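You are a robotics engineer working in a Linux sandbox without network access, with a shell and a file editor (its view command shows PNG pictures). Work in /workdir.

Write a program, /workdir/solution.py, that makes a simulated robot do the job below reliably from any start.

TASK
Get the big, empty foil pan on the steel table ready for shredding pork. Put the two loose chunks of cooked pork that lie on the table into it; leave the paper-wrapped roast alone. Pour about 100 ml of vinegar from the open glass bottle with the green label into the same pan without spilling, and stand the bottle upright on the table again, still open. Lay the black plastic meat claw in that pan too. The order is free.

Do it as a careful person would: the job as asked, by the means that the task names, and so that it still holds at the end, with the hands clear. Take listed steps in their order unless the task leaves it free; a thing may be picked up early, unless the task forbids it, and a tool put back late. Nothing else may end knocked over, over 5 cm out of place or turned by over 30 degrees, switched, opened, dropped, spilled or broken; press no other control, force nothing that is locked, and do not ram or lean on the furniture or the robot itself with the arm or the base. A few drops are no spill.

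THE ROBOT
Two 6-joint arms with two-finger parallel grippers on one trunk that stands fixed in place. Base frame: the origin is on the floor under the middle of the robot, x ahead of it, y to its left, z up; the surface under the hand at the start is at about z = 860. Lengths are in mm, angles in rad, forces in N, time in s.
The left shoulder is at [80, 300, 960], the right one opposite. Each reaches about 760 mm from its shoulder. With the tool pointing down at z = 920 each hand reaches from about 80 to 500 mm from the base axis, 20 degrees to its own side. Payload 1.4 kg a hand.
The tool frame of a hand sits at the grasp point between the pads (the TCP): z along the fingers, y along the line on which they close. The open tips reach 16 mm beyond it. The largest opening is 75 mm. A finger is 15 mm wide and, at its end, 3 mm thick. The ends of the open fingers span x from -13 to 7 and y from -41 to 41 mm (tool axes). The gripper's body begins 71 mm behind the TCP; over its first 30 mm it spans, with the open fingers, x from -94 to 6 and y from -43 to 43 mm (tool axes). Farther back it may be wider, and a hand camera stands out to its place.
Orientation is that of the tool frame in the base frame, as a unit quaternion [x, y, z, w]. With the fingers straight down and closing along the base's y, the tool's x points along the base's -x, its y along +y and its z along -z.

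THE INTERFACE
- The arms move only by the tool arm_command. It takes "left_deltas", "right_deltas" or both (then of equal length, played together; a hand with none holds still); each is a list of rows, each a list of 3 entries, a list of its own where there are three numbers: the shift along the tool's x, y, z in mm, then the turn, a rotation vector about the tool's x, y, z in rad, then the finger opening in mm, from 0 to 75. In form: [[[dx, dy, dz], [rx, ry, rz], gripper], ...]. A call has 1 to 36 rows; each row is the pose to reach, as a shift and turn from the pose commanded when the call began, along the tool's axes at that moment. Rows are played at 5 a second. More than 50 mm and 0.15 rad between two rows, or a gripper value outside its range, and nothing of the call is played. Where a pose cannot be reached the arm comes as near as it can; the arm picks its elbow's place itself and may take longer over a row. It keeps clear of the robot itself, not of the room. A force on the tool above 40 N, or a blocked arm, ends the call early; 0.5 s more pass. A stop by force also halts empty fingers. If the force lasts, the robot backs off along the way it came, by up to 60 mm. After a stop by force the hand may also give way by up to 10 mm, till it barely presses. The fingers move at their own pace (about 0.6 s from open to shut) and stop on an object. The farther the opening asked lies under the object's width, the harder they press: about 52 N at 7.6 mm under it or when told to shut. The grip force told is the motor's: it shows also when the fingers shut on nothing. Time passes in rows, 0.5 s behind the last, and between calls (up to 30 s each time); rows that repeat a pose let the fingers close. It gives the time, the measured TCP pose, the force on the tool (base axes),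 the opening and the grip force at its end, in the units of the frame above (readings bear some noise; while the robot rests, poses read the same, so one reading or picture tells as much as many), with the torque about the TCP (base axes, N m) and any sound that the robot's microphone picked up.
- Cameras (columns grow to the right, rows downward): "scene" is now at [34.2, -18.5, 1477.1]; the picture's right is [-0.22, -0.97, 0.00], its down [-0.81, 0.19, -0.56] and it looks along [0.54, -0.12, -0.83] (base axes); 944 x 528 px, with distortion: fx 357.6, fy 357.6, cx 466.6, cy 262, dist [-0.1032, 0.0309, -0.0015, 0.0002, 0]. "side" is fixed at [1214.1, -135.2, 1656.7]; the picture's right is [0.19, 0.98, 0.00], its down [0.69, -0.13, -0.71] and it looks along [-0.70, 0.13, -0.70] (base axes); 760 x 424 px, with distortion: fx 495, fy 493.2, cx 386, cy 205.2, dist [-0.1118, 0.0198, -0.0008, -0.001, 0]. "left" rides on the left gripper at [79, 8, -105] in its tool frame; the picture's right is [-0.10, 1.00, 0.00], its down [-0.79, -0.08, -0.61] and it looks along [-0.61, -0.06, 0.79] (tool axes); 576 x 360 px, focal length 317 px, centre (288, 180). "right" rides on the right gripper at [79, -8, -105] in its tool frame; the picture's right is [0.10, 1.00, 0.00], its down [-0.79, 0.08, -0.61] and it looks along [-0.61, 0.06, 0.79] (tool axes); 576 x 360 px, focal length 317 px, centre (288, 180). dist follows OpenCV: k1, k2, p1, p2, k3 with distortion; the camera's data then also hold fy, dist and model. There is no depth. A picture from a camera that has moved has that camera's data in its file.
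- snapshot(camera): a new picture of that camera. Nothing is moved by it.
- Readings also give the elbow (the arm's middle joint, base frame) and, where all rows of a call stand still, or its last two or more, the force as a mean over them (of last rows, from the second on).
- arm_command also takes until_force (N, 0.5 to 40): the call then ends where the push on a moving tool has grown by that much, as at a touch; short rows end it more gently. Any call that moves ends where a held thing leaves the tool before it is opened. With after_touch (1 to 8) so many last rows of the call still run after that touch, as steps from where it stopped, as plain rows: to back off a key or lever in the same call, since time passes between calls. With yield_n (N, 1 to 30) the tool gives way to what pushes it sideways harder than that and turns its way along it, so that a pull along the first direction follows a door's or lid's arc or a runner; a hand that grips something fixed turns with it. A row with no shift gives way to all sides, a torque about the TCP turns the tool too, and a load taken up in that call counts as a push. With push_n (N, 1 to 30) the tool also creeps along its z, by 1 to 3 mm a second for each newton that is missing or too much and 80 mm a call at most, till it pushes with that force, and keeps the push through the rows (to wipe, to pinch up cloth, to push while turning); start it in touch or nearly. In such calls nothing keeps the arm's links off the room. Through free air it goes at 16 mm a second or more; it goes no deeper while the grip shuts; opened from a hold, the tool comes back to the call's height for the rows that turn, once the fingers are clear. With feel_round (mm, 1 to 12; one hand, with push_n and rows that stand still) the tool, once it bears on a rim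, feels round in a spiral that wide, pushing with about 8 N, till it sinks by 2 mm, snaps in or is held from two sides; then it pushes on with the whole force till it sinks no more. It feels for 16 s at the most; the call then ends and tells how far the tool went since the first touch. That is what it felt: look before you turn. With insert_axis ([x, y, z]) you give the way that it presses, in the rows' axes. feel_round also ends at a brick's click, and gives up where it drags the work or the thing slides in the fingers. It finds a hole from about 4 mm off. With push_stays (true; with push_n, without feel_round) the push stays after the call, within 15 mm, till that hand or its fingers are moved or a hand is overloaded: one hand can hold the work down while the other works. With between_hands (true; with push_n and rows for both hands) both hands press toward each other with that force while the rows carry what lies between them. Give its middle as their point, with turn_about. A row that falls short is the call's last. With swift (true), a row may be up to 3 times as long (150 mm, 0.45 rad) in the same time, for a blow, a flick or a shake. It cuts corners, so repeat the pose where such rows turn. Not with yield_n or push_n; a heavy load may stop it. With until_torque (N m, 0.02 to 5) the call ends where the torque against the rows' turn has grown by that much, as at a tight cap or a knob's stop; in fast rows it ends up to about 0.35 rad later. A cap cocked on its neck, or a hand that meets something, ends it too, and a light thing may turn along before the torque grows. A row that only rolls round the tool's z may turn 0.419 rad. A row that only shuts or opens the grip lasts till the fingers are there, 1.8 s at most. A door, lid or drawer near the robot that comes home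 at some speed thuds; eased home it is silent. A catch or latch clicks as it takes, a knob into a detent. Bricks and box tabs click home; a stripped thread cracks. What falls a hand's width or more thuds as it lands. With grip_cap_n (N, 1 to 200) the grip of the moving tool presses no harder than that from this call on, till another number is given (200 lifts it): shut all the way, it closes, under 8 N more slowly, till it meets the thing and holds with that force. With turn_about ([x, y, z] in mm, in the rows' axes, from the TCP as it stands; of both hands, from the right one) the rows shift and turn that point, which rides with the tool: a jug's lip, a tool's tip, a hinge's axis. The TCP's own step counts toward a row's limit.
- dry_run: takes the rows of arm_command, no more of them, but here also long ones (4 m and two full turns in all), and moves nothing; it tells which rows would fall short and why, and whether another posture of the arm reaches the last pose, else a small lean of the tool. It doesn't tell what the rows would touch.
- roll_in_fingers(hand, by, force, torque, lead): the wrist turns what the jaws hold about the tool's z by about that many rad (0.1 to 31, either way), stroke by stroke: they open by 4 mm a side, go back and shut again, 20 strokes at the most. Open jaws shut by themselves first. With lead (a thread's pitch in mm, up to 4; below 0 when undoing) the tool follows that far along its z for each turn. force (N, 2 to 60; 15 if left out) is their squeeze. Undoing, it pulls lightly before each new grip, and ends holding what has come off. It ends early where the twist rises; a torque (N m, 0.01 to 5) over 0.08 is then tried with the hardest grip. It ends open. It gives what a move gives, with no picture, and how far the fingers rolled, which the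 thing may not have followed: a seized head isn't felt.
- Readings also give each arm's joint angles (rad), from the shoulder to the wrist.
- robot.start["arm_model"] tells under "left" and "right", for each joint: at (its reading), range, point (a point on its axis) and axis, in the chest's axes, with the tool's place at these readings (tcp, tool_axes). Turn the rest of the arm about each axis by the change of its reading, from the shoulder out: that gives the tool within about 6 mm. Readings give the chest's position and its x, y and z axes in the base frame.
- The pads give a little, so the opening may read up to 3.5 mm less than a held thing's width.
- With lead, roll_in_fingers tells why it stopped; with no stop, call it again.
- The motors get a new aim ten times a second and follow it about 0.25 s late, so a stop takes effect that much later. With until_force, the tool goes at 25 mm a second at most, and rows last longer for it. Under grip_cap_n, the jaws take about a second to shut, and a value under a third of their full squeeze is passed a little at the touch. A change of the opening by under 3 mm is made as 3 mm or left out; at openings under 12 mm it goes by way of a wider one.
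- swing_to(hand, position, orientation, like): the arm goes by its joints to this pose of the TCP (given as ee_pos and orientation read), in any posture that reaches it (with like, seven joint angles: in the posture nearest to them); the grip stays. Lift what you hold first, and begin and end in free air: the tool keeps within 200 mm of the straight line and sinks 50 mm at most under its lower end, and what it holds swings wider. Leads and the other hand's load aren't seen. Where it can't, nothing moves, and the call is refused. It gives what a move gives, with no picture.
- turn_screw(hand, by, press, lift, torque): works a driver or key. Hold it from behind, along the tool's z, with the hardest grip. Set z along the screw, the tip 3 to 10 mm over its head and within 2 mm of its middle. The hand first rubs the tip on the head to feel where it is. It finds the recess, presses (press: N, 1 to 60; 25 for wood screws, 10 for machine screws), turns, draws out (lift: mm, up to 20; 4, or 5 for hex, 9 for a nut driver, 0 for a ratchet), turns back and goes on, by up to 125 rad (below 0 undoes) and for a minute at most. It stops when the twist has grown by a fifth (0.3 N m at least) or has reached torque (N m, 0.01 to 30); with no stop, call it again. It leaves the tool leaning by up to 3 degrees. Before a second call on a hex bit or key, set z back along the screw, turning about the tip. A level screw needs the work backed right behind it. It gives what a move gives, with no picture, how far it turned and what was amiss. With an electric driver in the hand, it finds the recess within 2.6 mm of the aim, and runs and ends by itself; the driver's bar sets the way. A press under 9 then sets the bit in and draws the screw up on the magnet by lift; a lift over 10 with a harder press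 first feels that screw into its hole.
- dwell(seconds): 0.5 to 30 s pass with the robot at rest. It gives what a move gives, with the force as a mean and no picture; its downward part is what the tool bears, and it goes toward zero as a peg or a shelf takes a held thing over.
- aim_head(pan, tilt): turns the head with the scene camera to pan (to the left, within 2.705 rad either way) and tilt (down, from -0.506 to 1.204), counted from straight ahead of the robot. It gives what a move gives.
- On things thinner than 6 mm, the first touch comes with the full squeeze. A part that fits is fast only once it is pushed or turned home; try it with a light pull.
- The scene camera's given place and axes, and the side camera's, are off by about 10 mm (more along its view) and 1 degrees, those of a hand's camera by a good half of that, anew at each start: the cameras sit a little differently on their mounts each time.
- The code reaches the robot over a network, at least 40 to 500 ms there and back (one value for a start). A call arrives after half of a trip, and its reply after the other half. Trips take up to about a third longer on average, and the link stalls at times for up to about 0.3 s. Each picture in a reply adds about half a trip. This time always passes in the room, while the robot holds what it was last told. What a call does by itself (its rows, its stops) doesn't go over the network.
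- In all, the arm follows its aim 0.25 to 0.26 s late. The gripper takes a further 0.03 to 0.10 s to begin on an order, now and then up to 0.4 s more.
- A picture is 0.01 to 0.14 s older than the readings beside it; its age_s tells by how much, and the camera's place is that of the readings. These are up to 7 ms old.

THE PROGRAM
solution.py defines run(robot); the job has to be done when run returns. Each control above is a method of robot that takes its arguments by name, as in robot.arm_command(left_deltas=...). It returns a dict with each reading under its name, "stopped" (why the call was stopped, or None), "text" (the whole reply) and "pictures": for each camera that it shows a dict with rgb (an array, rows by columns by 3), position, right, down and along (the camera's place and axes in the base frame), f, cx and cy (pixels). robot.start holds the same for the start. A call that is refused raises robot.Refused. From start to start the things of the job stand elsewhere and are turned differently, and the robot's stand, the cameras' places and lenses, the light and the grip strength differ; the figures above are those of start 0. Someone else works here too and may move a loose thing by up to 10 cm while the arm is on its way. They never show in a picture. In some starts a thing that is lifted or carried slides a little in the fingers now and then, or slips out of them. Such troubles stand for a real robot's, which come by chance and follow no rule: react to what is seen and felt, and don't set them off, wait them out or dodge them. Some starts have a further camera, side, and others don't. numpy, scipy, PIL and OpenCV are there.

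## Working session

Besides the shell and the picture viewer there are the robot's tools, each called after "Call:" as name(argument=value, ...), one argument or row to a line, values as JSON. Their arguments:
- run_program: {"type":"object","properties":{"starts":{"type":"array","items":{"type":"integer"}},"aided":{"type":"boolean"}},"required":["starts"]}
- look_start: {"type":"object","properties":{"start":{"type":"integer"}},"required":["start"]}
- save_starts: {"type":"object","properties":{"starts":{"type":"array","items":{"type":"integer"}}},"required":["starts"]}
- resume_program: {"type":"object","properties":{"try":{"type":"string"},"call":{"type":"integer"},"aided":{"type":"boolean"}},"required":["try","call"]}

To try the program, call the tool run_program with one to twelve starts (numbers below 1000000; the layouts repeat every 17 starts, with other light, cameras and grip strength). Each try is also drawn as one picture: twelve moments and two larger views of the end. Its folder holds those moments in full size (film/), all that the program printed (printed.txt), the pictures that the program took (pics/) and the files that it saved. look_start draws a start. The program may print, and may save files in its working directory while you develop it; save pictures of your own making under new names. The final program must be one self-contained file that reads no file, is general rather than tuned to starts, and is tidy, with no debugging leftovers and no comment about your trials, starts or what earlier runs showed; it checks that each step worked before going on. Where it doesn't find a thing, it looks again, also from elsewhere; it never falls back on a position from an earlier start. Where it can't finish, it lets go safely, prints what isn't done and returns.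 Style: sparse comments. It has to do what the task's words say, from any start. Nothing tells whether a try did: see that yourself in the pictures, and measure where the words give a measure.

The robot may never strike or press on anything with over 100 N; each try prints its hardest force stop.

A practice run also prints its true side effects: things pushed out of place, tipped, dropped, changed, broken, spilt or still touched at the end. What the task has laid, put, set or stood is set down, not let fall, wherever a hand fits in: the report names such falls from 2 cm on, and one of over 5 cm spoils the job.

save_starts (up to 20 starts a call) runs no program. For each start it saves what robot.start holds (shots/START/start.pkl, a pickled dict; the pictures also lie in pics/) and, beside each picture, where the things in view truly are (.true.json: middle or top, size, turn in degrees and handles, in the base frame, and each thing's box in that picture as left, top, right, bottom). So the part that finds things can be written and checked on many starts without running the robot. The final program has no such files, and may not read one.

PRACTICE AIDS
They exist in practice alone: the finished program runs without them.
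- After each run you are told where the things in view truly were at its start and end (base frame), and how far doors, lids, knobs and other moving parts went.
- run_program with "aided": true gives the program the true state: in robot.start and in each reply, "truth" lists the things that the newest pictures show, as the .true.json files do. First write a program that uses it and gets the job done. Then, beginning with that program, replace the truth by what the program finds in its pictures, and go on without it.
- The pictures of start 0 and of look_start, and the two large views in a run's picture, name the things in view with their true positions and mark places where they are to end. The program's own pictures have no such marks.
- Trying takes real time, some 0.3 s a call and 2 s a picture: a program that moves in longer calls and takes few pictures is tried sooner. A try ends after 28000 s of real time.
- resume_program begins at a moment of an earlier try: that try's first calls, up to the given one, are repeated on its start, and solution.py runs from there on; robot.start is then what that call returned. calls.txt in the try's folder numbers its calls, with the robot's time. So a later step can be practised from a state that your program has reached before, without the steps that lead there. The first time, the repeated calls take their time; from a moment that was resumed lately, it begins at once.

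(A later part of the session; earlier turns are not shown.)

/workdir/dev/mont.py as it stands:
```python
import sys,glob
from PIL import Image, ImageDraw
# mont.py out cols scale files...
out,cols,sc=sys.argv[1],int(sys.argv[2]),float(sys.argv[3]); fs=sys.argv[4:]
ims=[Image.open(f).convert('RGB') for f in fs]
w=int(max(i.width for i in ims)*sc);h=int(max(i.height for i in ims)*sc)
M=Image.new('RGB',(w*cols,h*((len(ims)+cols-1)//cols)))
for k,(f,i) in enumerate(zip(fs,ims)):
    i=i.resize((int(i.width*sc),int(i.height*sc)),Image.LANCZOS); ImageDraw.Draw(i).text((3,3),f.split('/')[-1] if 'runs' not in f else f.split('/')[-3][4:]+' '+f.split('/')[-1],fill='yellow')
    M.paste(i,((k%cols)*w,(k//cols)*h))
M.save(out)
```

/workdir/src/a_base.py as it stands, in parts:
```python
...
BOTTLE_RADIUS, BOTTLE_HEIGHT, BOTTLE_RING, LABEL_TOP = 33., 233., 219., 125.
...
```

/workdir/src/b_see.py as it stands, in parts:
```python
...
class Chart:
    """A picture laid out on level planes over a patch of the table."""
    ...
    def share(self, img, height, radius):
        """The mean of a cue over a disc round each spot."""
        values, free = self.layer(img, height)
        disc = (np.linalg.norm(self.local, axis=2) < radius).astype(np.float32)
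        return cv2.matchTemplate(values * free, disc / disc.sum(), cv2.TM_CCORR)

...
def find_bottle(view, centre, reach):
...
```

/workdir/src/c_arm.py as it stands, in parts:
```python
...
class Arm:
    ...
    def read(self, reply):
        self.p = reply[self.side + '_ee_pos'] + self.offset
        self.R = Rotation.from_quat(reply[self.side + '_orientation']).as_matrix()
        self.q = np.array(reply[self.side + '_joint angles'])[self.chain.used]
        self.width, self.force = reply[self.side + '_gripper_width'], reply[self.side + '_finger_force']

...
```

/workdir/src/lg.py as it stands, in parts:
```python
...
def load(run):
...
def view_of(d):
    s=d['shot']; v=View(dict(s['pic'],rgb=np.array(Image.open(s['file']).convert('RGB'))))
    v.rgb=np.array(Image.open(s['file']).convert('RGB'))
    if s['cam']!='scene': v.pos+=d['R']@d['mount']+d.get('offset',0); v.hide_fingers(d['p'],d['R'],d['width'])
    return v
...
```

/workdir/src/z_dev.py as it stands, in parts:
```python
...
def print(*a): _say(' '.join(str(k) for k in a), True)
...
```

```bash
cd /workdir/src; cat c_arm.py z_dev.py lg.py
```

```text
# ---------------------------------------------------------------- moving

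STIFFNESS = np.array([80., 80, 80, 10, 10, 10])  # N m / rad, from the shoulder out
CAUTION = np.array([1., 1, 7.5, 1, 1, 1])  # A nearly straight elbow makes the tool lurch.
TRIM = np.array([20., 20, 20, .1, .1, .1])


class Setback(Exception):
    """A step did not go as planned."""


class Chain:
    """The kinematics of one arm in the base frame."""

    def __init__(self, start, side):
        model = start['arm_model'][side]
        self.used = [i for i, axis in enumerate(model['axis']) if np.linalg.norm(axis) > .5]
        origin, chest = np.array(start['chest position']), np.array(start['chest axes']).T
        self.rest = np.array(model['at'])[self.used]
        self.range = np.array(model['range'])[self.used]
        self.points = np.array(model['point'])[self.used] @ chest.T + origin
        self.axes = np.array([unit(model['axis'][i]) for i in self.used]) @ chest.T
        self.range[2, 0] = self.rest[2] - np.arccos(np.dot(*unit(np.diff(self.points[1:4], axis=0)))) + .1
        self.tcp = chest @ model['tcp'] + origin
        self.tool = Rotation.from_matrix(chest @ np.array(model['tool_axes']).T).as_matrix()

    def pose(self, q):
        """The TCP, its axes and its Jacobian, for each row of joint angles."""
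        R, t, points, axes = np.tile(np.eye(3), (len(q), 1, 1)), np.zeros((len(q), 3)), [], []
        for axis, point, angle in zip(self.axes, self.points, (q - self.rest).T):
            points.append(R @ point + t)
            axes.append(R @ axis)
            R = R @ rot(np.outer(angle, axis))
            t = points[-1] - R @ point
        p = R @ self.tcp + t
        return p, R @ self.tool, np.dstack([np.cross(axes, p - points), axes]).transpose(1, 2, 0)

    def solve(self, p, R, margin=0.):
        """Joint angles for rows of poses, and which of the poses they reach. Out of reach, the place comes first."""
        q, scale = np.tile(self.rest, (len(p), 1)), np.array([100, 100, 100, 1, 1, 1.])
        low, high = (self.range + margin * np.outer(CAUTION, [1, -1])).T
        for _ in range(25):
            at, axes, J = self.pose(q)
            error, J = np.c_[p - at, rotvec(R @ axes.mT)] / scale, J / scale[:, None]
            if np.abs(error).max() < 1e-4:
                break
            for _ in range(2):
                step = np.linalg.solve(J.mT @ J + 1e-3 * np.eye(6), J.mT @ error[..., None])[..., 0]
                J = J * ~((q <= low) & (step < 0) | (q >= high) & (step > 0))[:, None]
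            q = np.clip(q + step / np.maximum(1, 2 * np.abs(step).max(1, keepdims=True)), low, high)
        return q, np.abs(error).max(1) < 2e-3


class Arm:
    """Moves a soft arm: the sag under a load is fed forward, and what is left over is trimmed out."""

    def __init__(self, robot, side):
        self.robot, self.side, self.sign = robot, side, 1 if side == 'left' else -1
        self.chain, self.offset = Chain(robot.start, side), np.zeros(3)
        self.read(robot.start)
        self.goal = self.sent = self.p, self.R
        self.trim, self.mount = np.zeros(6), np.zeros(3)
        self.load, self.opening = 0., 75.

    def read(self, reply):
        self.p = reply[self.side + '_ee_pos'] + self.offset
        self.R = Rotation.from_quat(reply[self.side + '_orientation']).as_matrix()
        self.q = np.array(reply[self.side + '_joint angles'])[self.chain.used]
        self.width, self.force = reply[self.side + '_gripper_width'], reply[self.side + '_finger_force']

    def correct(self, offset):
        """From now on, take the arm to be this far from where it reads."""
        shift = offset - self.offset
        self.offset, self.p = offset, self.p + shift
        self.chain.points, self.chain.tcp = self.chain.points + shift, self.chain.tcp + shift
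        self.goal, self.sent = [(p + shift, R) for p, R in (self.goal, self.sent)]

    def heading(self, p):
        return bearing(p - self.chain.points[0])

    def reaches(self, p, R):
        return self.chain.solve(p, R, .04)[1]

    def outward(self, p, degrees):
        """Turns that lean the fingers away from the shoulder."""
        return rot(-np.radians(degrees)[:, None] * spin(self.heading(p))[..., 1])

    def leaning(self, p, R):
        """The pose with the least further lean outward that the arm reaches."""
        axes = self.outward(p, np.arange(0, 44, 4)) @ R
        return p, axes[self.reaches(np.tile(p, (len(axes), 1)), axes).argmax()]

    def softness(self):
        """The sag of the TCP in mm per kg."""
        return 9.81e-3 * np.sum(self.chain.pose(self.q[None])[2][0, 2] ** 2 / STIFFNESS)

    def aim(self, p, R, load):
        """What to command, within the joints' ranges, so that the loaded tool comes to these poses."""
        q = self.chain.solve(p + self.trim[:3], rot(self.trim[3:]) @ R, .02)[0]
        q += 9.81e-3 * load[:, None] * self.chain.pose(q)[2][:, 2] / STIFFNESS
        return list(zip(*self.chain.pose(np.clip(q, *(self.chain.range + [.02, -.02]).T))[:2]))

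    def way(self, p, R, change, pace):
        """Poses on the straight way to p, R, easing out and in, and their shares of that way."""
        def shares(angle):
            n = int(max(np.linalg.norm(p - p0) / 30, angle / .1, change / .25) / pace) + 1
            return (1 - np.cos(np.pi * np.arange(1, n + 1)[:, None] / n)) / 2

        p0, R0 = self.goal
        turn = rotvec(R0.T @ R)
        k = shares(np.linalg.norm(turn))
        axes = R0 @ rot(k * turn)
        if not self.chain.solve(p0 + k * (p - p0), axes)[1].all():
            # The shortest turn passes a joint's stop: turn as the joints would.
            first, last = self.chain.solve(np.array([p0, p]), np.array([R0, R]))[0]
            k = shares(np.abs(last - first).max())
            axes = self.chain.pose(first + k * (last - first))[1]
        return p0 + k * (p - p0), axes, k[:, 0]

    def send(self, poses, **options):
        rows, (p0, R0) = [], self.sent
        for p, R in poses:
            turn = rotvec(R0.T @ R)
            n = int(max(np.linalg.norm(p - p0) / 48, np.linalg.norm(turn) / .145)) + 1
            rows += [(p0 + (p - p0) * k / n, R0 @ rot(turn * k / n)) for k in range(1, n + 1)]
            p0, R0 = p, R
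        for part in np.array_split(np.arange(len(rows)), (len(rows) + 35) // 36):
            p0, R0 = self.sent
            deltas = [[(R0.T @ (rows[i][0] - p0)).tolist(), rotvec(R0.T @ rows[i][1]).tolist(), self.opening]
                      for i in part]
            reply = self.robot.arm_command(**{self.side + '_deltas': deltas}, **options)
            self.read(reply)
            self.sent = rows[part[-1]]
            if reply['stopped'] or 'out of reach' in reply['text']:
                self.goal = self.sent = self.p, self.R
                self.trim[:] = 0
                raise Setback(reply['stopped'] or 'out of reach')

    def route(self, *stops, pace=1., rest=0):
        """Go through stops of (position, axes) or (position, axes, load in kg), easing into each."""
        poses = []
        for p, R, *load in stops:
            load = load[0] if load else self.load
            points, axes, share = self.way(p, R, abs(load - self.load), pace)
            poses += self.aim(points, axes, self.load + share * (load - self.load))
            self.goal, self.load = (p, R), load
        self.send(poses + poses[-1:] * rest)

    def settle(self, tolerance=2., axes=(1, 1, 1), tries=3):
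        for _ in range(tries):
            error = np.r_[(self.goal[0] - self.p) * axes, rotvec(self.goal[1] @ self.R.T)]
            if np.linalg.norm(error[:3]) < tolerance and np.linalg.norm(error[3:]) < tolerance / 100:
                return
            self.trim = np.clip(self.trim + error, -TRIM, TRIM)
            self.route(self.goal)

    def arrive(self, tolerance):
        self.settle(tolerance)
        if np.linalg.norm(self.goal[0] - self.p) > 10:
            raise Setback('the hand does not get where it should')

    def fingers(self, opening, force=200.):
        self.opening = float(opening)
        self.send([self.sent] * 5, grip_cap_n=force)

    def holds(self, grip):
        """Judged once the fingers press; until then their opening tells nothing."""
        for _ in range(4):
            if self.opening == 0 and self.force < 3:
                self.read(self.robot.dwell(seconds=1))
        return self.opening == 0 and grip.least < self.width < grip.most

    def check(self, grip):
        if not self.holds(grip):
            raise Setback('the fingers hold nothing')

    def look(self):
        view = View(self.robot.snapshot(camera=self.side)['pictures'][self.side])
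        view.pos += self.R @ self.mount + self.offset
        view.hide_fingers(self.p, self.R, self.width)
        return view

    def rise(self):
        p, R = self.goal
        self.route(self.leaning(np.r_[p[:2], max(p[2], TABLE + 150)], R))

    def park(self):
        """Go beside the trunk, out of the head's view."""
        self.trim[:], self.load = 0, 0.
        self.route((np.array([200., self.sign * 500, TABLE + 160]), tool(self.sign * 55, 15)))

    def withdraw(self):
        self.rise()
        self.park()

    def let_go(self, grip):
        """Lower what is still held to the height it was taken at, and open."""
        p, R = self.goal
        if self.holds(grip) and p[2] > TABLE + grip.height:
            with suppress(Setback):
                self.route((np.r_[p[:2], TABLE + grip.height], R, 0), pace=.3)
        if self.opening == 0:
            self.fingers(grip.opening)

    def calibrate(self):
        first = View(self.robot.start['pictures'][self.side])
        view = self.look()
        self.mount = camera_shift(view, (view.grey + first.grey) / 2, self.p, self.R)



import pickle as _pk
np.set_printoptions(precision=2, suppress=True, linewidth=200)
_LOG = []
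_R = [None]
class _Spy:
    def __init__(s, r): s.r = r; s.start = r.start; s.Refused = r.Refused; s.last = r.start; s.n = 0; s.truth = r.start.get('truth')
    def __getattr__(s, k):
        def f(**a):
            out = getattr(s.r, k)(**a); s.n += 1
            if k == 'snapshot':
                s.truth = out.get('truth', s.truth)
                _LOG.append(dict(tag='pic', cam=a['camera'], n=s.n, truth=out.get('truth'), pic={q: v for q, v in out['pictures'][a['camera']].items() if q != 'rgb'}))
            else:
                s.last = out
                odd = [l for l in out['text'].split('\n') if l and not l.startswith(('time', 'left', 'right', 'chest', 'head pan', 'stops so far', 'stopped in'))]
                if out['stopped'] or odd: _say('#%d TEXT %s %s' % (s.n, out['stopped'], odd), bool(odd))
            return out
        return f
_F = open('notes.txt', 'w')
_print = print
def _say(s, loud=False):
    _F.write(s + '\n'); _F.flush()
    if loud: _print(s[:300])
def print(*a): _say(' '.join(str(k) for k in a), True)
def _fmt(x):
    if isinstance(x, Thing): return '%s(%.0f,%.0f y%.0f s%.2f)' % (x.kind, x.at[0], x.at[1], x.yaw, x.score)
    if isinstance(x, (list, tuple)): return '[' + ' '.join(_fmt(k) for k in x) + ']'
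    if isinstance(x, (float, np.floating)): return '%.3f' % x
    return str(x)
def note(tag, *a, arm=None, look=False, head=False):
    r = _R[0]
    if look and _PICS: r.snapshot(camera=arm.side)
    if head and _PICS: r.snapshot(camera='scene')
    s = '#%d t%.0f %s %s' % (r.n, r.last['time'], tag, ' '.join(_fmt(x) for x in a))
    d = dict(tag=tag, a=[tuple(x) if isinstance(x, Thing) else x for x in a if not isinstance(x, list)], n=r.n, last={k: v for k, v in r.last.items() if k not in ('pictures', 'arm_model')})
    if arm:
        s += ' | p%s e%s r%s w%.1f f%.0f load%.3f' % (arm.p.round(1), (arm.p - arm.goal[0]).round(1), np.degrees(rotvec(arm.R @ arm.goal[1].T)).round(1), arm.width, r.last[arm.side + '_finger_force'], arm.load)
        d.update(p=arm.p, R=arm.R, q=arm.q, goal=arm.goal, sent=arm.sent, mount=arm.mount, offset=arm.offset, load=arm.load, soft=arm.softness(), side=arm.side, width=arm.width)
    _say(s); _LOG.append(d)
_run = run
def run(robot):
    _R[0] = _Spy(robot)
    try: _run(_R[0])
    finally: _pk.dump(_LOG, open('log.pkl', 'wb'))
# dev helper: load a run's log with pictures
import pickle,glob,numpy as np
from PIL import Image
for f in ('a_base.py','b_see.py','c_arm.py','d_job.py'): exec(open('/workdir/src/'+f).read())
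np.set_printoptions(precision=2, suppress=True, linewidth=200)
def load(run):
    L=pickle.load(open(run+'/log.pkl','rb'))
    files=[f for f in sorted(glob.glob(run+'/pics/*.png'),key=lambda f:int(f.split('/')[-1].split('_')[0])) if not f.split('/')[-1].startswith('000')]
    pics=[d for d in L if d['tag']=='pic']
    assert len(files)==len(pics),(len(files),len(pics))
    for d,f in zip(pics,files): d['file']=f
    last=None
    for d in L:
        if d['tag']=='pic': last=d
        else: d['shot']=last
    return L
def view_of(d):
    s=d['shot']; v=View(dict(s['pic'],rgb=np.array(Image.open(s['file']).convert('RGB'))))
    v.rgb=np.array(Image.open(s['file']).convert('RGB'))
    if s['cam']!='scene': v.pos+=d['R']@d['mount']+d.get('offset',0); v.hide_fingers(d['p'],d['R'],d['width'])
    return v
def true(d,name): return [t for t in d['shot']['truth'] or [] if name in t['name']]
```

```bash
cd /workdir/src; cat d_job.py
```

```text
# ---------------------------------------------------------------- planning

def local(thing, points):
    """Points in a thing's own frame: x, y and the height over the table."""
    return np.moveaxis((points - thing.at) @ spin(thing.yaw), -1, 0)


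def distance(thing, points):
    """Roughly how far points are from a thing, or from the pan's walls. Heights are surer, so they count double."""
    x, y, z = local(thing, points)
    if thing.kind == 'pan':
        aside, top = np.abs(box(x, y, *PAN_HALF, 40) + PAN_SLOPE * ramp(z, PAN_HEIGHT, 0) + 5) - 5, PAN_HEIGHT
    elif thing.kind == 'pork':
        aside, top = box(x, y, PORK_HALF + 4, PORK_HALF), PORK_HEIGHT
    elif thing.kind == 'claw':
        aside, top = box(x - 50, y, 63, 62, 15), 28
    else:
        aside, top = np.hypot(x, y) - BOTTLE_RADIUS, BOTTLE_HEIGHT
    return np.maximum(aside, 2 * (z - top))


def clearance(things, points):
    return np.min([distance(thing, points).min(-1) for thing in things] + [np.full(len(points), np.inf)], 0)


def depth_in(pan, points):
    """How far points lie inside the pan's floor, seen from above."""
    return -box(*local(pan, points)[:2], *PAN_HALF - PAN_SLOPE)


def hand_points(opening):
    """Points on the fingers, the body and the camera (tool frame)."""
    finger = np.r_[path([[3, 3, 16], [2, 7, -2], [4, 13, -25], [8, 22, -50]], 8),
                   path([[-11, 3, 16], [-38, 6, -25], [-55, 16, -50]], 6)] + [0, opening / 2, 0]
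    half = np.r_[finger, path([[6, 43, -71], [-94, 43, -71], [-94, 0, -71]], 7), [[98, 25, -92]]]
    return np.r_[half, half * [1, -1, 1]]


def outline(thing):
    """Points round a thing's foot, from its grasp point."""
    back, front, half = (-32, 32, 30) if thing.kind == 'pork' else (-13, 113, 62)
    corners = [[back, half, 0], [front, half, 0], [front, -half, 0], [back, -half, 0], [back, half, 0]]
    return path(corners, 25) @ spin(thing.yaw).T


Grasp = namedtuple('Grasp', 'merit arm thing p R')
Release = namedtuple('Release', 'cost p R laid points')
Grip = namedtuple('Grip', 'height look opening force least most')
GRIPS = {'pork': Grip(30., 52., 75., 12., 35., 70.), 'claw': Grip(19., 45., 44., 20., 12., 30.)}
OVERLOOK, CARRY = 110., 135.


def floor_spots(pan, x, y):
    return pan.at + np.c_[x, y, 0 * x] @ spin(pan.yaw).T


def plan_grasp(arm, thing, pan, others, variant):
    """The best way to take a thing from above, leaning more for a far pan. Variants above 0 differ from it."""
    grip, pork = GRIPS[thing.kind], thing.kind == 'pork'
    side, lean, cant = combinations((0, 90, 180, 270) if pork else (90, 270), (12, 18, 25, 32), (0, -12, 12, -22, 22))
    z = np.c_[np.tan(np.radians(lean)), np.tan(np.radians(cant)), -np.ones(len(side))] @ spin(arm.heading(thing.at)).T
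    y = spin(thing.yaw + side)[..., 1]
    y[:, 2] = np.sum(y * z, 1)
    y, z = unit(y), unit(z)
    p, R = np.tile(thing.at + grip.height * UP, (len(side), 1)), np.stack([np.cross(y, z), y, z], -1)
    hand = hand_points(grip.opening)
    room = clearance(others, p[:, None] + np.r_[hand, hand - [0, 0, 25]] @ R.mT)
    q, reached = arm.chain.solve(p - grip.look * z, R, .04)
    roll = np.abs(q[:, -1])
    wanted = 12 + 13 * ramp(np.linalg.norm(pan.at - arm.chain.points[0]), 620, 690)
    merit = np.minimum(room, 16) - .3 * np.abs(lean - wanted) - .4 * np.abs(cant) - 14 * pork * (side % 180 > 0)
    merit -= roll + 30 * ramp(roll, 1.7, 2.05) + variant * np.random.default_rng(variant).uniform(6, 14, len(side))
    merit[~(reached & arm.reaches(p, R))] = -np.inf
    return Grasp(merit.max(), arm, thing, p[0], R[merit.argmax()])


def squeeze(room):
    """The cost of passing something with so little room."""
    return np.maximum(36 - room, 0) ** 2 / 30


def releases(grasp, pan, others):
    """For each place in the pan, the best way within reach to set the thing down there."""
    _, arm, thing, p, R = grasp
    x, y, swivel, lean = combinations(np.arange(-180, 121, 12.), np.arange(-84, 85, 12.), range(-90, 91, 22), (0, 7, 14, 21))
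    spots = floor_spots(pan, x, y)
    swivel = swivel + arm.heading(spots) - arm.heading(p)
    turns = arm.outward(spots, lean) @ spin(swivel)
    foot = (outline(thing) - (p[2] - TABLE) * UP) @ turns.mT
    targets = spots - foot[..., 2].min(1)[:, None] * UP
    foot += targets[:, None]
    both = np.hstack([foot, targets[:, None] + hand_points(GRIPS[thing.kind].opening) @ (turns @ R).mT])
    cost = squeeze(np.minimum(depth_in(pan, foot).min(1) + 5, clearance([pan], both))) + squeeze(5 + clearance(others, both))
    cost += .6 * (foot[..., 2].mean(1) - TABLE) + .02 * np.abs(swivel) + .02 * np.linalg.norm(spots - arm.chain.points[0], axis=1)
    order = np.argsort(cost)
    order = order[cost[order] < 90]
    order = order[arm.reaches(targets[order] + 25 * UP, turns[order] @ R)] if len(order) else order
    return [Release(cost[i], targets[i], turns[i] @ R, thing._replace(at=spots[i], yaw=thing.yaw + swivel[i]), both[i])
            for i in order[np.sort(np.unique(spots[order], axis=0, return_index=True)[1])][:150]]


def plan_release(grasps, pan, others):
    """How to set down the first of these things so that the later ones find room too."""
    options = [releases(grasp, pan, others) for grasp in grasps[:3]]
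    if not options[0]:
        raise Setback('no free place in the pan is within reach')
    options = [ways for ways in options if ways]
    index = np.ix_(*[range(len(ways)) for ways in options])
    total = sum(np.array([way.cost for way in ways])[i] for ways, i in zip(options, index))
    for later in range(len(options)):
        points = np.array([way.points for way in options[later]])
        for first in range(later):
            room = np.array([clearance([way.laid], points) for way in options[first]])
            total = total + squeeze(5 + room)[index[first], index[later]]
    note('place', total.min(), [o[i].laid for o, i in zip(options, np.unravel_index(total.argmin(), total.shape))])
    return options[0][np.unravel_index(total.argmin(), total.shape)[0]]


def excess(sip):
    """The ml that must stand over the bottle's lip for a sip of so many ml to run out."""
    return sip / 2 + np.sqrt(sip ** 2 / 4 + 44 * sip)


def plan_pour(arm, R, pan, others):
    """Where over the pan to hold the bottle, and the tool's axes with the bottle upright."""
    x, y, heading = combinations(np.arange(-180, 181, 20.), np.arange(-80, 81, 20.), -arm.sign * np.arange(30, 121, 10))
    spots = floor_spots(pan, x, y)
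    p = spots - 135 * spin(heading + arm.sign * 90)[..., 0]
    axes = spin(heading - bearing(R[:, 2])) @ R
    askew = np.abs(heading - arm.heading(p - 165 * axes[..., 2]))
    merit = np.minimum(np.minimum(depth_in(pan, spots), depth_in(pan, p) + 50), 75) - np.abs(askew - 57)
    merit += .5 * np.minimum(clearance(others, spots[:, None]), 45)
    merit[~(arm.reaches(p + 280 * UP, axes) & arm.reaches(p + 175 * UP, axes @ spin(-arm.sign * 105)))] = -np.inf
    if merit.max() < 20:
        raise Setback('the pan is out of reach for pouring')
    note('pour at', merit.max(), spots[merit.argmax()], p[merit.argmax()], heading[merit.argmax()])
    return p[merit.argmax()], axes[merit.argmax()]


# ---------------------------------------------------------------- the job

WANTED = {'pan': 1, 'pork': 2, 'claw': 1, 'bottle': 1}
DOSE, ML_PER_MM, ML_PER_DEGREE = 100., 3., 28.
BOTTLE = Grip(103., 62., 75., 200., 55., 71.)
BOTTLE_LEAN, BOTTLE_MASS = 75., .63


class Job:
    def __init__(self, robot):
        self.robot = robot
        self.arms = [Arm(robot, side) for side in ('left', 'right')]
        self.things, self.laid = [], []
        self.full = self.poured = self.roll = 0.
        self.depth = self.label = self.seat = 0.  # The bottle's place in the fingers; seat is the label's first.

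    def attempt(self, step, *args, tries=1):
        for _ in range(tries):
            try:
                step(*args)
                return True
            except (Setback, self.robot.Refused) as why:
                print('Setback:', why)
        return False

    def all(self, kind):
        return [thing for thing in self.things if thing.kind == kind]

    def one(self, kind):
        if not self.all(kind):
            raise Setback(f'the {kind} is nowhere to be seen')
        return self.all(kind)[0]

    def besides(self, thing):
        return [other for other in self.things if other is not thing]

    def arm_for(self, thing):
        return min(self.arms, key=lambda arm: np.linalg.norm(thing.at - arm.chain.points[0]))

    def in_pan(self, thing):
        return depth_in(self.one('pan'), thing.at) > -25

    def head_view(self, pan=0., tilt=.85):
        self.robot.aim_head(pan=pan, tilt=tilt)
        return View(self.robot.snapshot(camera='scene')['pictures']['scene'])

    def views(self):
        """Viewpoints in turn, each with the part of the table that it shows well."""
        for pan, tilt in ((0, .85), (-.4, .95), (.4, .95)):
            yield self.head_view(pan, tilt), (570, 0), (250, 600)
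        for arm in self.arms[::-1]:
            arm.route(arm.leaning(np.array([290., arm.sign * 270, TABLE + 290]), tool(-arm.sign * 15, 0)))
            view = arm.look()
            arm.park()
            yield view, (520, arm.sign * 200), (200, 300)

    def credible(self, found):
        """The sure finds, best first. Less proof is needed where the hand has left such a thing."""
        def proof(thing):
            return thing.score + .12 * any(
                laid.kind == thing.kind and np.linalg.norm(laid.at - thing.at) < 65 for laid in self.laid)
        return sorted((thing for thing in found if proof(thing) > .3), key=proof, reverse=True)

    def survey(self, kinds=tuple(WANTED)):
        """Find these kinds of things anew, from further viewpoints while something is missing."""
        finders = {'pan': find_pan, 'pork': find_pork, 'claw': find_claw, 'bottle': find_bottle}
        found = {kind: [] if kind in kinds else self.all(kind) for kind in WANTED}
        for view, centre, reach in self.views():
            for kind in kinds:
                if len(found[kind]) < WANTED[kind]:
                    seen = self.credible(finders[kind](view, centre, reach))[:WANTED[kind] + (kind == 'pork')]
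                    found[kind] = max(found[kind], seen, key=len)
            self.things = sum(found.values(), [])
            note('survey', self.things)
            if all(len(found[kind]) >= WANTED[kind] for kind in kinds):
                break

    def locate_pan(self):
        old = self.one('pan')
        found = find_pan(self.head_view(), old.at[:2], 130, old.yaw + np.arange(-24, 25, 3))
        note('pan', found)
        return found[0] if found and np.linalg.norm(found[0].at - old.at) > 20 else old

    def spot(self, arm, thing, reach):
        """Find a thing again in the hand's picture."""
        view = arm.look()
        if thing.kind == 'pork':
            found = [centre_pork(view, pork) for pork in find_pork(view, thing.at[:2], reach + 25, True)]
        else:
            error = height_error(view, thing, reach)
            view.pos += error * UP
            arm.correct(.6 * (arm.offset + error * UP))  # The rest of that error comes from the camera's tilt.
            found = find_claw(view, thing.at[:2], reach + 15, 1.25, thing.yaw + np.arange(-16, 17, 2))
        note('spot', thing, found, arm=arm)
        seen = min(found, key=lambda f: np.linalg.norm(f.at - thing.at), default=None)
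        if not seen or np.linalg.norm(seen.at - thing.at) > reach:
            raise Setback(f'the {thing.kind} is not where it was')
        return seen._replace(yaw=thing.yaw + wrap(seen.yaw - thing.yaw, 90 if thing.kind == 'pork' else 360))

    def pick(self, arm, thing, R):
        grip = GRIPS[thing.kind]
        arm.opening = grip.opening
        sight = unit(UP * 1.5 - R[:, 2] + .5 * R[:, 0])
        for height, reach in ((OVERLOOK, 55), (grip.look, 22), (grip.look, 9)):
            back = sight / sight[2] if height == OVERLOOK else R[:, 2] / R[2, 2]
            arm.route(arm.leaning(thing.at + grip.height * UP + height * back, R))
            arm.arrive(4 if height == OVERLOOK else 2)
            seen = self.spot(arm, thing, reach)
            R, thing = spin(np.clip(seen.yaw - thing.yaw, -12, 12)) @ R, seen
        p = thing.at + grip.height * UP
        arm.route((p + 18 * R[:, 2] / R[2, 2], R), pace=.6)
        arm.arrive(2)
        arm.route((p, R), pace=.4)
        arm.settle(2.5, tries=1)
        note('down', arm=arm)
        arm.fingers(0, grip.force)
        note('shut', arm=arm, look=True)
        arm.check(grip)
        return thing

    def set_down(self, arm, p, R, grip):
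        arm.route(arm.leaning(p + CARRY * UP, R), pace=.7)
        note('over', self.one('pan'), arm=arm, head=True)
        arm.check(grip)
        arm.route((p + 25 * UP, R), pace=.6)
        arm.settle(3, axes=(1, 1, .5), tries=2)
        arm.route((p + UP, R, .05), pace=.3)
        note('placed', arm=arm, look=True)
        arm.check(grip)
        arm.fingers(min(75, arm.width + 18), grip.force)
        note('open', arm=arm, look=True)
        arm.route((*arm.leaning(p + 50 * R[:, 2] / R[2, 2], R), 0), pace=.5)

    def put_in_pan(self, grasps):
        _, arm, thing, _, R = grasps[0]
        grip = GRIPS[thing.kind]
        others = [other for other in self.besides(thing) if other.kind != 'pan']
        others += [laid for laid in self.laid if not any(np.linalg.norm(laid.at - other.at) < 65 for other in others)]
        plan_release(grasps[:1], self.one('pan'), others)
        note('pick', thing)
        thing = self.pick(arm, thing, R)
        held = grasps[0]._replace(thing=thing, p=arm.p, R=arm.goal[1])
        try:
            arm.route((*arm.leaning(held.p + CARRY * UP, held.R), .15), pace=.3)
            note('lifted', arm=arm, look=True)
            arm.check(grip)
            _, p, R, laid, _ = plan_release([held] + grasps[1:], self.locate_pan(), others)
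            note('release', 0, 0, 0, p)
            self.set_down(arm, p, R, grip)
        except Setback:
            if arm.holds(grip):
                arm.rise()
                self.set_down(arm, held.p, held.R, grip)
            raise
        self.laid.append(laid)

    def fill_pan(self):
        """The claw goes first where it is free to take, since it needs the most room."""
        failures = {'claw': 0, 'pork': 0}
        for _ in range(12):
            grasps = [plan_grasp(self.arm_for(thing), thing, self.one('pan'), self.besides(thing), failures[thing.kind] // 2)
                      for thing in self.all('claw') + self.all('pork') if not self.in_pan(thing)]
            note('plans', [(round(grasp.merit, 1), grasp.thing.kind) for grasp in grasps])
            grasps = sorted((grasp for grasp in grasps if np.isfinite(grasp.merit)),
                            key=lambda grasp: -grasp.merit - 15 * (grasp.thing.kind == 'claw'))
            if not grasps:
                return
            arm, kind = grasps[0].arm, grasps[0].thing.kind
            failures[kind] = 0 if self.attempt(self.put_in_pan, grasps) else failures[kind] + 1
            self.attempt(arm.let_go, GRIPS[kind], tries=2)
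            self.attempt(arm.withdraw, tries=3)
            self.survey()

    def take_bottle(self, arm, bottle):
        """Grasp the bottle from the outer side, which keeps its lever on the soft wrist short."""
        heading = arm.heading(bottle.at) - arm.sign * 50
        ahead = spin(heading)[:, 0]
        foot, twist = bottle.at, np.eye(3)
        arm.opening = 75.
        arm.route((foot + 180 * UP - 190 * ahead, tool(heading, 45)))
        for back, rise, lean, reach in ((160, 50, 60, 40), (110, 15, 70, 20), (70, 0, BOTTLE_LEAN, 0),
                                        (48, 0, BOTTLE_LEAN, 0), (26, 0, BOTTLE_LEAN, 0)):
            arm.route((foot + twist @ ((BOTTLE.height + rise) * UP - back * ahead), twist @ tool(heading, lean)),
                      pace=1 if rise else .5)
            arm.arrive(3 if rise else 1.5)
            seen, axis, fit = fit_bottle(arm.look(), foot, reach)
            note('bottle', seen, axis, fit, arm=arm)
            if fit < .5 or np.linalg.norm((seen - foot)[:2]) > reach + 25:
                raise Setback('the bottle is not where it was')
            foot, twist = seen, rot(ahead * (np.cross(UP, axis) @ ahead))
        p, R = foot + twist @ (BOTTLE.height * UP - 5 * ahead), twist @ tool(heading, BOTTLE_LEAN)
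        arm.route((p, R), pace=.4)
        arm.settle(1.5, tries=1)
        arm.fingers(0, BOTTLE.force)
        note('bottle shut', arm=arm, look=True)
        arm.check(BOTTLE)

    def leave_bottle(self, arm):
        arm.fingers(75)
        note('let go', arm=arm, look=True)
        p, R = arm.goal
        back = unit(R[:, 2] * [1, 1, 0])
        arm.route((p - 70 * back, R, 0), pace=.4)
        arm.route((p - 150 * back + 70 * UP, tool(bearing(back), 50)))

    def level(self, arm):
        """The ml in the upright bottle, from the vinegar's height against the label, or nan."""
        self.depth, label, surface = gauge(arm.look(), arm.p, arm.R, self.depth, self.label)
        if np.isfinite(label):
            self.label = label
        return ML_PER_MM * (surface - self.label + LABEL_TOP)

    def weight(self, arm):
        """The grams in the hand, from its sag. Coming to rest from above and from below cancels the friction."""
        (p, R), load, heights = arm.goal, arm.load, []
        for extra in (.5, -.5) * 4:
            arm.route((p, R, load + extra), (p, R, load), pace=.7, rest=2)
            heights.append(arm.p[2])
        return 1000 * (load + (p[2] - np.mean(heights)) / arm.softness())

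    def check_seat(self, arm, steady=True):
        arm.check(BOTTLE)
        if not steady or self.depth < -18 or abs(self.label - self.seat) > 15:
            raise Setback('the bottle has slid in the fingers')

    def tip(self, arm, p, R, roll):
        arm.route((p + 180 * UP, R @ spin(-arm.sign * (roll - 8))))
        arm.route((p + 175 * UP, R @ spin(-arm.sign * roll)), pace=.3, rest=12)
        note('tilted', roll, arm=arm, look=True)

    def pour(self, arm, p, R):
        """Pour in sips, a little steeper each time, and measure with the bottle upright in between."""
        upright = p + 220 * UP, R
        arm.route(upright, pace=.5, rest=3)
        amount = self.level(arm)
        if np.isnan(amount):
            measure, full, first = self.weight, self.weight(arm) + self.poured, 83.
        else:
            self.full = self.full or amount + self.poured
            measure, full, first = self.level, self.full, 89 - (amount - 300) / ML_PER_DEGREE
            self.poured = full - amount
        self.roll = self.roll - 1.5 if self.roll else first
        note('full', full, arm=arm)
        note('over', self.one('pan'), arm=arm, head=True)
        for _ in range(20):
            if self.poured > DOSE - 6:
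                return
            self.check_seat(arm)
            self.attempt(self.tip, arm, p, R, self.roll)
            arm.route(upright, rest=3)
            arm.check(BOTTLE)
            sip = full - measure(arm) - self.poured
            if np.isnan(sip):
                raise Setback('the level of the vinegar is out of sight')
            self.poured += sip
            arm.load -= sip / 1000
            note('sip', self.roll, sip, self.poured, arm=arm)
            sip = max(sip, 0)
            self.roll += min(3, (excess(.8 * max(DOSE - self.poured, 0)) - excess(sip) + sip) / ML_PER_DEGREE)

    def lift_and_pour(self, arm, p, R):
        self.depth, self.label = 0., LABEL_TOP - BOTTLE.height
        amount = self.level(arm)
        self.seat, arm.trim[:] = self.label, 0
        for height in (35, 135):
            arm.route((arm.goal[0], R, BOTTLE_MASS - self.poured / 1000), (p + height * UP, R), pace=.4)
            arm.check(BOTTLE)
            change = self.level(arm) - amount
            note('bottle lifted', change, arm=arm)
            self.check_seat(arm, np.isnan(amount) or abs(change) < 30)
        self.pour(arm, *plan_pour(arm, R, self.locate_pan(), self.all('pork') + self.all('claw')))

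    def stand_bottle(self, arm, p, R):
        """Bring the bottle back to where it was taken, and let it sink until the table bears it."""
        if np.linalg.norm((arm.p - p)[:2]) > 30:
            upright = spin(bearing(arm.R[:, 2]) - bearing(R[:, 2])) @ R
            arm.route((np.r_[arm.goal[0][:2], p[2] + 135], upright), (p + 135 * UP, R), pace=.5)
            if arm.holds(BOTTLE):
                self.level(arm)
                low = p + (self.seat - self.label) * UP
                arm.route((low + 25 * UP, R), pace=.5)
                arm.settle(3)
                note('above stand', arm=arm, look=True)
                arm.route((low, R), pace=.2)
        for _ in range(10):
            height = arm.p[2]
            arm.route((np.r_[p[:2], height], R, 0), pace=.4)
            note('sink', arm=arm)
            if arm.p[2] > height - 6:
                break
        arm.settle(2, axes=(1, 1, 0))
        note('stood', arm=arm, look=True)

    def add_vinegar(self):
        for _ in range(6):
            bottle = self.one('bottle')
            arm = self.arm_for(bottle)
            if self.attempt(self.take_bottle, arm, bottle):
                p, R = arm.p, arm.R
                self.attempt(self.lift_and_pour, arm, p, R)
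                self.attempt(self.stand_bottle, arm, p, R, tries=3)
            self.attempt(self.leave_bottle, arm, tries=2)
            self.attempt(arm.withdraw, tries=3)
            self.survey(('pan', 'bottle'))
            if self.poured > DOSE - 15:
                return

    def prepare(self):
        for arm in self.arms:
            arm.withdraw()
            arm.calibrate()
        self.survey()

    def undone(self):
        laid = [thing.kind for thing in self.things if self.all('pan') and self.in_pan(thing)]
        steps = {'both chunks of pork in the pan': laid.count('pork') == max(2, len(self.all('pork'))),
                 'the claw in the pan': 'claw' in laid,
                 f'100 ml of vinegar in the pan ({self.poured:.0f} ml poured)': abs(self.poured - DOSE) < 20,
                 'the bottle upright on the table': self.all('bottle')}
        return [step for step, done in steps.items() if not done]


def run(robot):
    job = Job(robot)
    job.attempt(job.prepare, tries=2)
    job.attempt(job.fill_pan)
    job.attempt(job.add_vinegar)
    print('Not done: ' + '; '.join(job.undone()) if job.undone() else f'Done, with {job.poured:.0f} ml of vinegar.')
```

```bash
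cd /workdir/runs; grep -n "bottle\|Setback\|survey" 021_start63/notes.txt | cut -c1-260 | tail -50; ls 021_start63/pics | tail -40
```

```text
1:#8 t12 survey [pan(596,-112 y0 s0.68) pork(415,-478 y6 s0.41) pork(398,-352 y6 s0.35) claw(552,-369 y12 s0.39) bottle(366,114 y0 s0.74)]
20:#42 t69 survey [pan(592,-112 y0 s0.71) pork(415,-478 y6 s0.41) pork(398,-352 y6 s0.35) claw(540,-126 y6 s0.37) bottle(366,114 y0 s0.75)]
36:#72 t117 survey [pan(592,-112 y0 s0.72) pork(430,-162 y12 s0.33) pork(398,-352 y6 s0.34) claw(540,-126 y6 s0.37) bottle(366,114 y0 s0.74)]
52:#101 t168 survey [pan(592,-112 y0 s0.71) pork(430,-162 y12 s0.33) pork(425,-50 y0 s0.27) claw(540,-126 y6 s0.37) bottle(366,114 y0 s0.73)]
54:#105 t178 bottle [414.26 109.9  857.47] [-0.08  0.01  1.  ] 0.520 | p[ 341.   270.7 1011. ] e[-0.7 -1.4 -2. ] r[ 0.6 -0.2  1. ] w75.1 f0 load0.000
55:#109 t183 bottle [424.23 101.9  856.19] [-0.1   0.03  0.99] 0.411 | p[387.2 215.5 974.6] e[-1.3 -1.7 -0.5] r[-0.3  0.1 -0.2] w75.1 f0 load0.000
56:Setback: the bottle is not where it was
58:#117 t201 survey [pan(592,-112 y0 s0.71) pork(430,-162 y12 s0.33) pork(425,-50 y0 s0.27) claw(540,-126 y6 s0.37) bottle(366,114 y0 s0.73)]
59:#121 t211 bottle [412.08 118.82 863.49] [-0.09 -0.03  1.  ] 0.500 | p[ 342.2  271.7 1011.2] e[ 0.5 -0.4 -1.8] r[ 0.5 -0.5  1.2] w75.1 f0 load0.000
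60:#123 t213 bottle [406.54 111.6  863.72] [-0.13 -0.02  0.99] 0.321 | p[386.  227.1 980.8] e[ 1.6  1.2 -0.2] r[-0.7  0.1 -1.2] w75.1 f0 load0.000
61:Setback: the bottle is not where it was
63:#131 t230 survey [pan(592,-112 y0 s0.72) pork(430,-162 y12 s0.33) pork(425,-50 y0 s0.27) claw(540,-126 y6 s0.37) bottle(366,114 y0 s0.74)]
64:#135 t240 bottle [406.11 133.78 858.31] [-0.08 -0.01  1.  ] 0.516 | p[ 340.5  272.  1011.6] e[-1.2 -0.1 -1.4] r[ 0.8 -0.5  1.2] w75.1 f0 load0.000
65:#137 t243 bottle [414.28 132.42 859.38] [-0.08 -0.04  1.  ] 0.367 | p[379.8 243.8 976.3] e[0.1 2.8 0.4] r[-0.6  0.7 -1.1] w75.1 f0 load0.000
66:Setback: the bottle is not where it was
68:#145 t259 survey [pan(592,-112 y0 s0.72) pork(430,-162 y12 s0.33) pork(425,-50 y0 s0.27) claw(540,-126 y6 s0.37) bottle(366,114 y0 s0.73)]
69:#151 t271 bottle [411.58 118.62 858.22] [-0.08 -0.02  1.  ] 0.494 | p[ 342.   271.7 1010.8] e[ 0.3 -0.4 -2.2] r[ 0.6 -0.7  1.4] w75.1 f0 load0.000
70:Setback: the bottle is not where it was
72:#159 t287 survey [pan(593,-112 y0 s0.72) pork(430,-162 y12 s0.33) pork(425,-50 y0 s0.27) claw(540,-126 y6 s0.37) bottle(366,114 y0 s0.73)]
73:#163 t296 bottle [410.52 120.24 859.54] [-0.04 -0.1   0.99] 0.516 | p[ 340.   270.9 1011.6] e[-1.7 -1.2 -1.4] r[ 0.2 -0.1  1.4] w75.1 f0 load0.000
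74:#167 t301 bottle [458.64 124.43 860.35] [-0.06 -0.02  1.  ] 0.430 | p[385.2 226.8 976.3] e[-1.7 -1.1 -1. ] r[-0.3  0.7 -0. ] w75.1 f0 load0.000
75:Setback: the bottle is not where it was
77:#175 t318 survey [pan(592,-111 y0 s0.72) pork(430,-162 y12 s0.33) pork(425,-50 y0 s0.27) claw(540,-126 y6 s0.37) bottle(366,114 y0 s0.73)]
78:#179 t328 bottle [410.39 116.53 861.91] [-0.04 -0.04  1.  ] 0.546 | p[ 342.9  271.4 1011.4] e[ 1.2 -0.7 -1.6] r[ 0.8 -0.6  0.9] w75.1 f0 load0.000
79:#183 t332 bottle [458.26 121.73 860.43] [-0.05  0.01  1.  ] 0.401 | p[387.  223.3 980.9] e[-1.7 -1.2  1.1] r[-0.3  0.1  0. ] w75.1 f0 load0.000
80:Setback: the bottle is not where it was
82:#191 t349 survey [pan(592,-112 y0 s0.71) pork(430,-162 y12 s0.33) pork(425,-50 y0 s0.27) claw(540,-126 y6 s0.37) bottle(366,114 y0 s0.73)]
142_scene.json
142_scene.png
146_left.json
146_left.png
149_left.json
149_left.png
151_left.json
151_left.png
158_scene.json
158_scene.png
162_left.json
162_left.png
165_left.json
165_left.png
167_left.json
167_left.png
174_scene.json
174_scene.png
180_left.json
180_left.png
183_left.json
183_left.png
189_scene.json
189_scene.png
193_left.json
193_left.png
197_left.json
197_left.png
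200_left.json
200_left.png
206_scene.json
206_scene.png
210_left.json
210_left.png
214_left.json
214_left.png
217_left.json
217_left.png
223_scene.json
223_scene.png
```

```bash
cd /workdir/runs; ls 021_start63; cd /workdir/src; python - <<'E'
exec(open('lg.py').read())
L=load('../runs/021_start63')
for d in L:
    if d['tag']=='pic' and d['cam']=='scene':
        print(d['n'],d['file'].split('/')[-1],[(t['name'][:14],np.round(t.get('middle',t.get('top')))) for t in d['truth'] if 'bottle' in t['name'] or 'lid' in t['name'] or 'cap' in t['name']])
E
cd ../runs/021_start63/pics; python ../../../dev/mont.py /tmp/m.png 2 1 $(ls *_scene.png | sed -n '8p') ; ls | head -100 | tr '\n' ' '
```

```text
calls.txt
film
film.png
log.pkl
notes.txt
pics
printed.txt
solution.py
000_left.json 000_left.png 000_right.json 000_right.png 000_scene.json 000_scene.png 000_side.json 000_side.png 003_left.json 003_left.png 008_right.json 008_right.png 010_scene.json 010_scene.png 014_right.json 014_right.png 020_right.json 020_right.png 022_right.json 022_right.png 032_right.json 032_right.png 035_right.json 035_right.png 037_scene.json 037_scene.png 040_scene.json 040_scene.png 043_right.json 043_right.png 046_right.json 046_right.png 052_scene.json 052_scene.png 055_right.json 055_right.png 058_right.json 058_right.png 063_right.json 063_right.png 069_right.json 069_right.png 072_right.json 072_right.png 074_scene.json 074_scene.png 077_scene.json 077_scene.png 080_right.json 080_right.png 083_right.json 083_right.png 089_scene.json 089_scene.png 091_right.json 091_right.png 095_right.json 095_right.png 098_right.json 098_right.png 104_right.json 104_right.png 107_right.json 107_right.png 109_scene.json 109_scene.png 111_scene.json 111_scene.png 114_right.json 114_right.png 116_right.json 116_right.png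 123_scene.json 123_scene.png 128_left.json 128_left.png 132_left.json 132_left.png 134_left.json 134_left.png 142_scene.json 142_scene.png 146_left.json 146_left.png 149_left.json 149_left.png 151_left.json 151_left.png 158_scene.json 158_scene.png 162_left.json 162_left.png 165_left.json 165_left.png 167_left.json 167_left.png 174_scene.json 174_scene.png 180_left.json 180_left.png AttributeError: 'NoneType' object has no attribute 'rint'

The above exception was the direct cause of the following exception:

Traceback (most recent call last):
  File "<stdin>", line 5, in <module>
TypeError: loop of ufunc does not support argument 0 of type NoneType which has no callable rint method
```

```bash
cd /workdir/runs/021_start63/pics; python ../../../dev/mont.py /tmp/m.png 2 1 128_left.png 132_left.png 134_left.png 146_left.png; cat ../printed.txt | head -30; cd /workdir/src; python - <<'E'
exec(open('lg.py').read())
L=load('../runs/021_start63')
p=[d for d in L if d['tag']=='pic' and d['cam']=='scene']
print(p[0]['truth'])
E
```

```text
Setback: the bottle is not where it was
Setback: the bottle is not where it was
Setback: the bottle is not where it was
Setback: the bottle is not where it was
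Setback: the bottle is not where it was
Setback: the bottle is not where it was
Not done: 100 ml of vinegar in the pan (0 ml poured)
[{'name': 'piece of pork', 'centre': [436.0, -360.0, 885.0], 'size': [65.0, 55.0, 49.0], 'yaw': 0.0, 'tilt': 0, 'foot_top_z': [860.0, 909.0]}, {'name': 'big foil pan', 'centre': [630.0, -110.0, 900.0], 'size': [530.0, 330.0, 80.0], 'yaw': 0.0, 'tilt': 0, 'foot_top_z': [860.0, 940.0]}, {'name': 'piece of pork', 'centre': [432.0, -480.0, 887.0], 'size': [55.0, 55.0, 54.0], 'yaw': 0.0, 'tilt': 0, 'foot_top_z': [860.0, 914.0]}, {'name': 'condiment bottle', 'centre': [550.0, 180.0, 976.0], 'size': [66.0, 66.0, 233.0], 'yaw': 0.0, 'tilt': 0, 'foot_top_z': [860.0, 1093.0]}, {'name': 'carving table', 'top': [800.0, 150.0, 860.0], 'size': [480.0, 2200.0], 'yaw': 0.0}, {'name': 'meat claw', 'centre': [632.0, -366.0, 871.0], 'size': [132.0, 126.0, 31.0], 'yaw': 8.0, 'tilt': 0, 'foot_top_z': [856.0, 886.0], 'handles': [[585.0, -373.0, 871.0]]}, {'name': 'lid', 'centre': [420.0, 150.0, 869.0], 'size': [32.0, 32.0, 18.0], 'yaw': 0.0, 'tilt': 0, 'foot_top_z': [860.0, 878.0]}, {'name': 'right table drawer', 'centre': [511.0, -540.0, 719.0], 'handles': [[290.0, -540.0, 745.0]], 'moves': 'slides', 'axis': [-1.0, 0.0, 0.0], 'now': 0.0, 'shut_open': [0.0, 380.0]}]
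```

View /tmp/m.png

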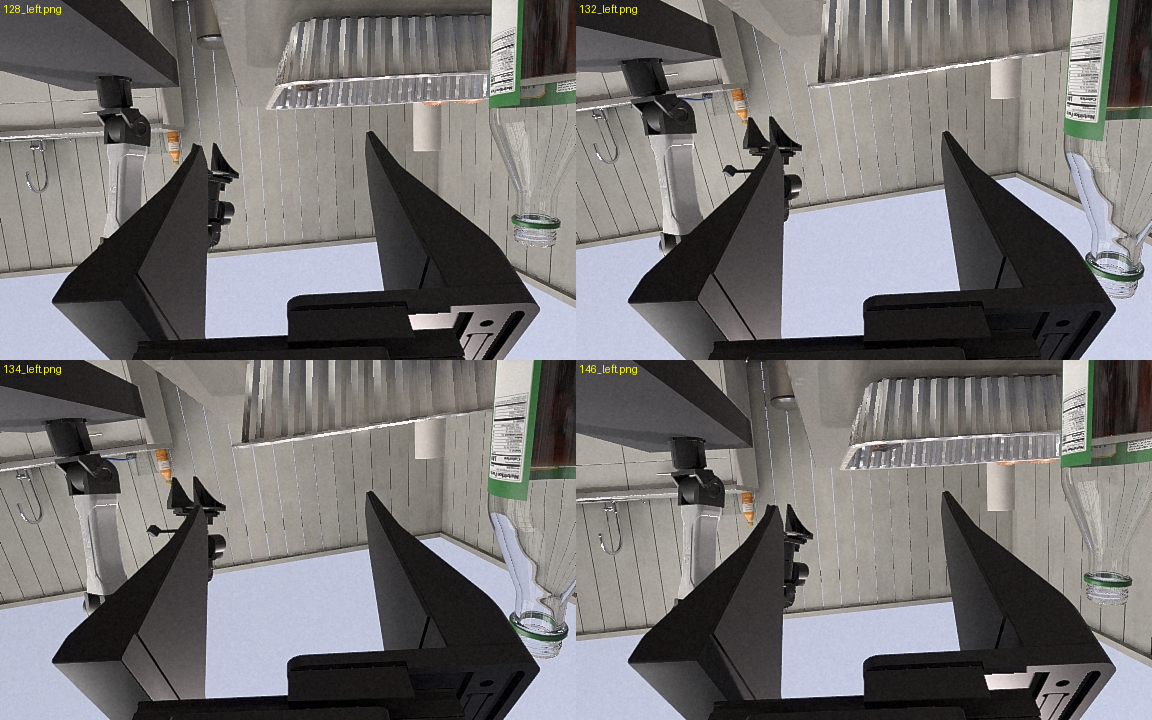

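View /workdir/runs/021_start63/pics/123_scene.png

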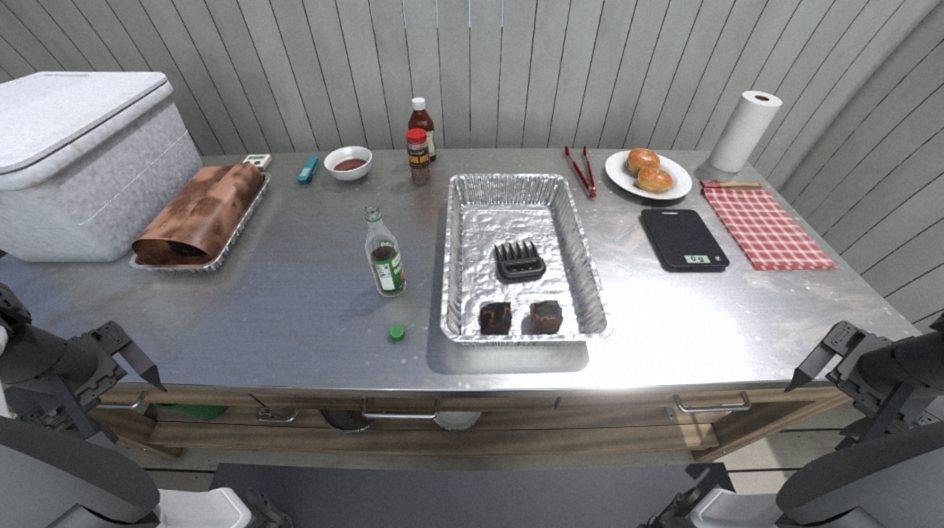

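```bash
cd /workdir/src; cat test_head.py; cat > t34.py <<'E'
exec(open('lg.py').read())
import sys
def note(*a,**k): pass
L=load('../runs/021_start63')
d=[d for d in L if d['tag']=='survey'][3]
v=view_of(d)
print(find_bottle(v,(570,0),(250,600)))
chart = Chart(v, (570,0),(250,600), 80, 3)
for name,at in (('false',(366,114)),('true',(515,172))):
    i=np.unravel_index(np.linalg.norm(chart.spots-at,axis=2).argmin(),chart.spots.shape[:2])
    print(name,[round(float(chart.share(v.green,h,30)[i]),2) for h in (35,70,105)],chart.share(v.green, BOTTLE_RING, 20)[i],(chart.share(v.green, BOTTLE_RING, 75)*(75/20)**2)[i])
a=v.rgb[190:360,340:440]; g=(v.green[190:360,340:440]*255).astype(np.uint8)
im=np.hstack([a,np.dstack([g]*3)])
Image.fromarray(cv2.resize(im,None,fx=5,fy=5,interpolation=cv2.INTER_NEAREST)).save('/tmp/m.png')
E
python t34.py
```

```text
import sys,time; sys.path.insert(0,'../dev')
from vis import data,sheet
exec(open('a_base.py').read()+open('b_see.py').read())
for s,T in data():
    v=View(T['scene']['pic']); tr=T['scene']['truth']
    def show(fs,name,key='centre'):
        P=np.array([t[key][0] if key=='handles' else t[key] for t in tr if name in t['name']])
        o=[]
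        for f in fs[:3]:
            e=f.at[:2]-P[:,:2]; e=e[np.linalg.norm(e,axis=1).argmin()]
            o.append(('%+.0f,%+.0f'%tuple(e) if np.linalg.norm(e)<50 else '[%.0f,%.0f]'%tuple(f.at[:2]))+' y%.0f s%.2f'%(f.yaw,f.score))
        return name+': '+' | '.join(o)
    t=time.time()
    print(s,show(find_pan(v,(600,0),(250,500)),'pan'),'  ',show(find_bottle(v,(570,0),(270,650)),'bottle'))
    print('    ',show(find_pork(v,(570,0),(270,650),2.5),'pork'),'  ',show(find_claw(v,(570,0),(270,650),3),'claw','handles'),'%.1f'%(time.time()-t))
[Thing(kind='bottle', at=array([366., 114., 860.]), yaw=np.float32(0.0), score=0.7317915558815002), Thing(kind='bottle', at=array([507., 162., 860.]), yaw=np.float32(0.0), score=0.513245165348053)]
false [0.18, 0.31, 0.2] 0.3513724 0.72028697
true [0.27, 0.29, 0.2] 0.086797506 0.12861855
```

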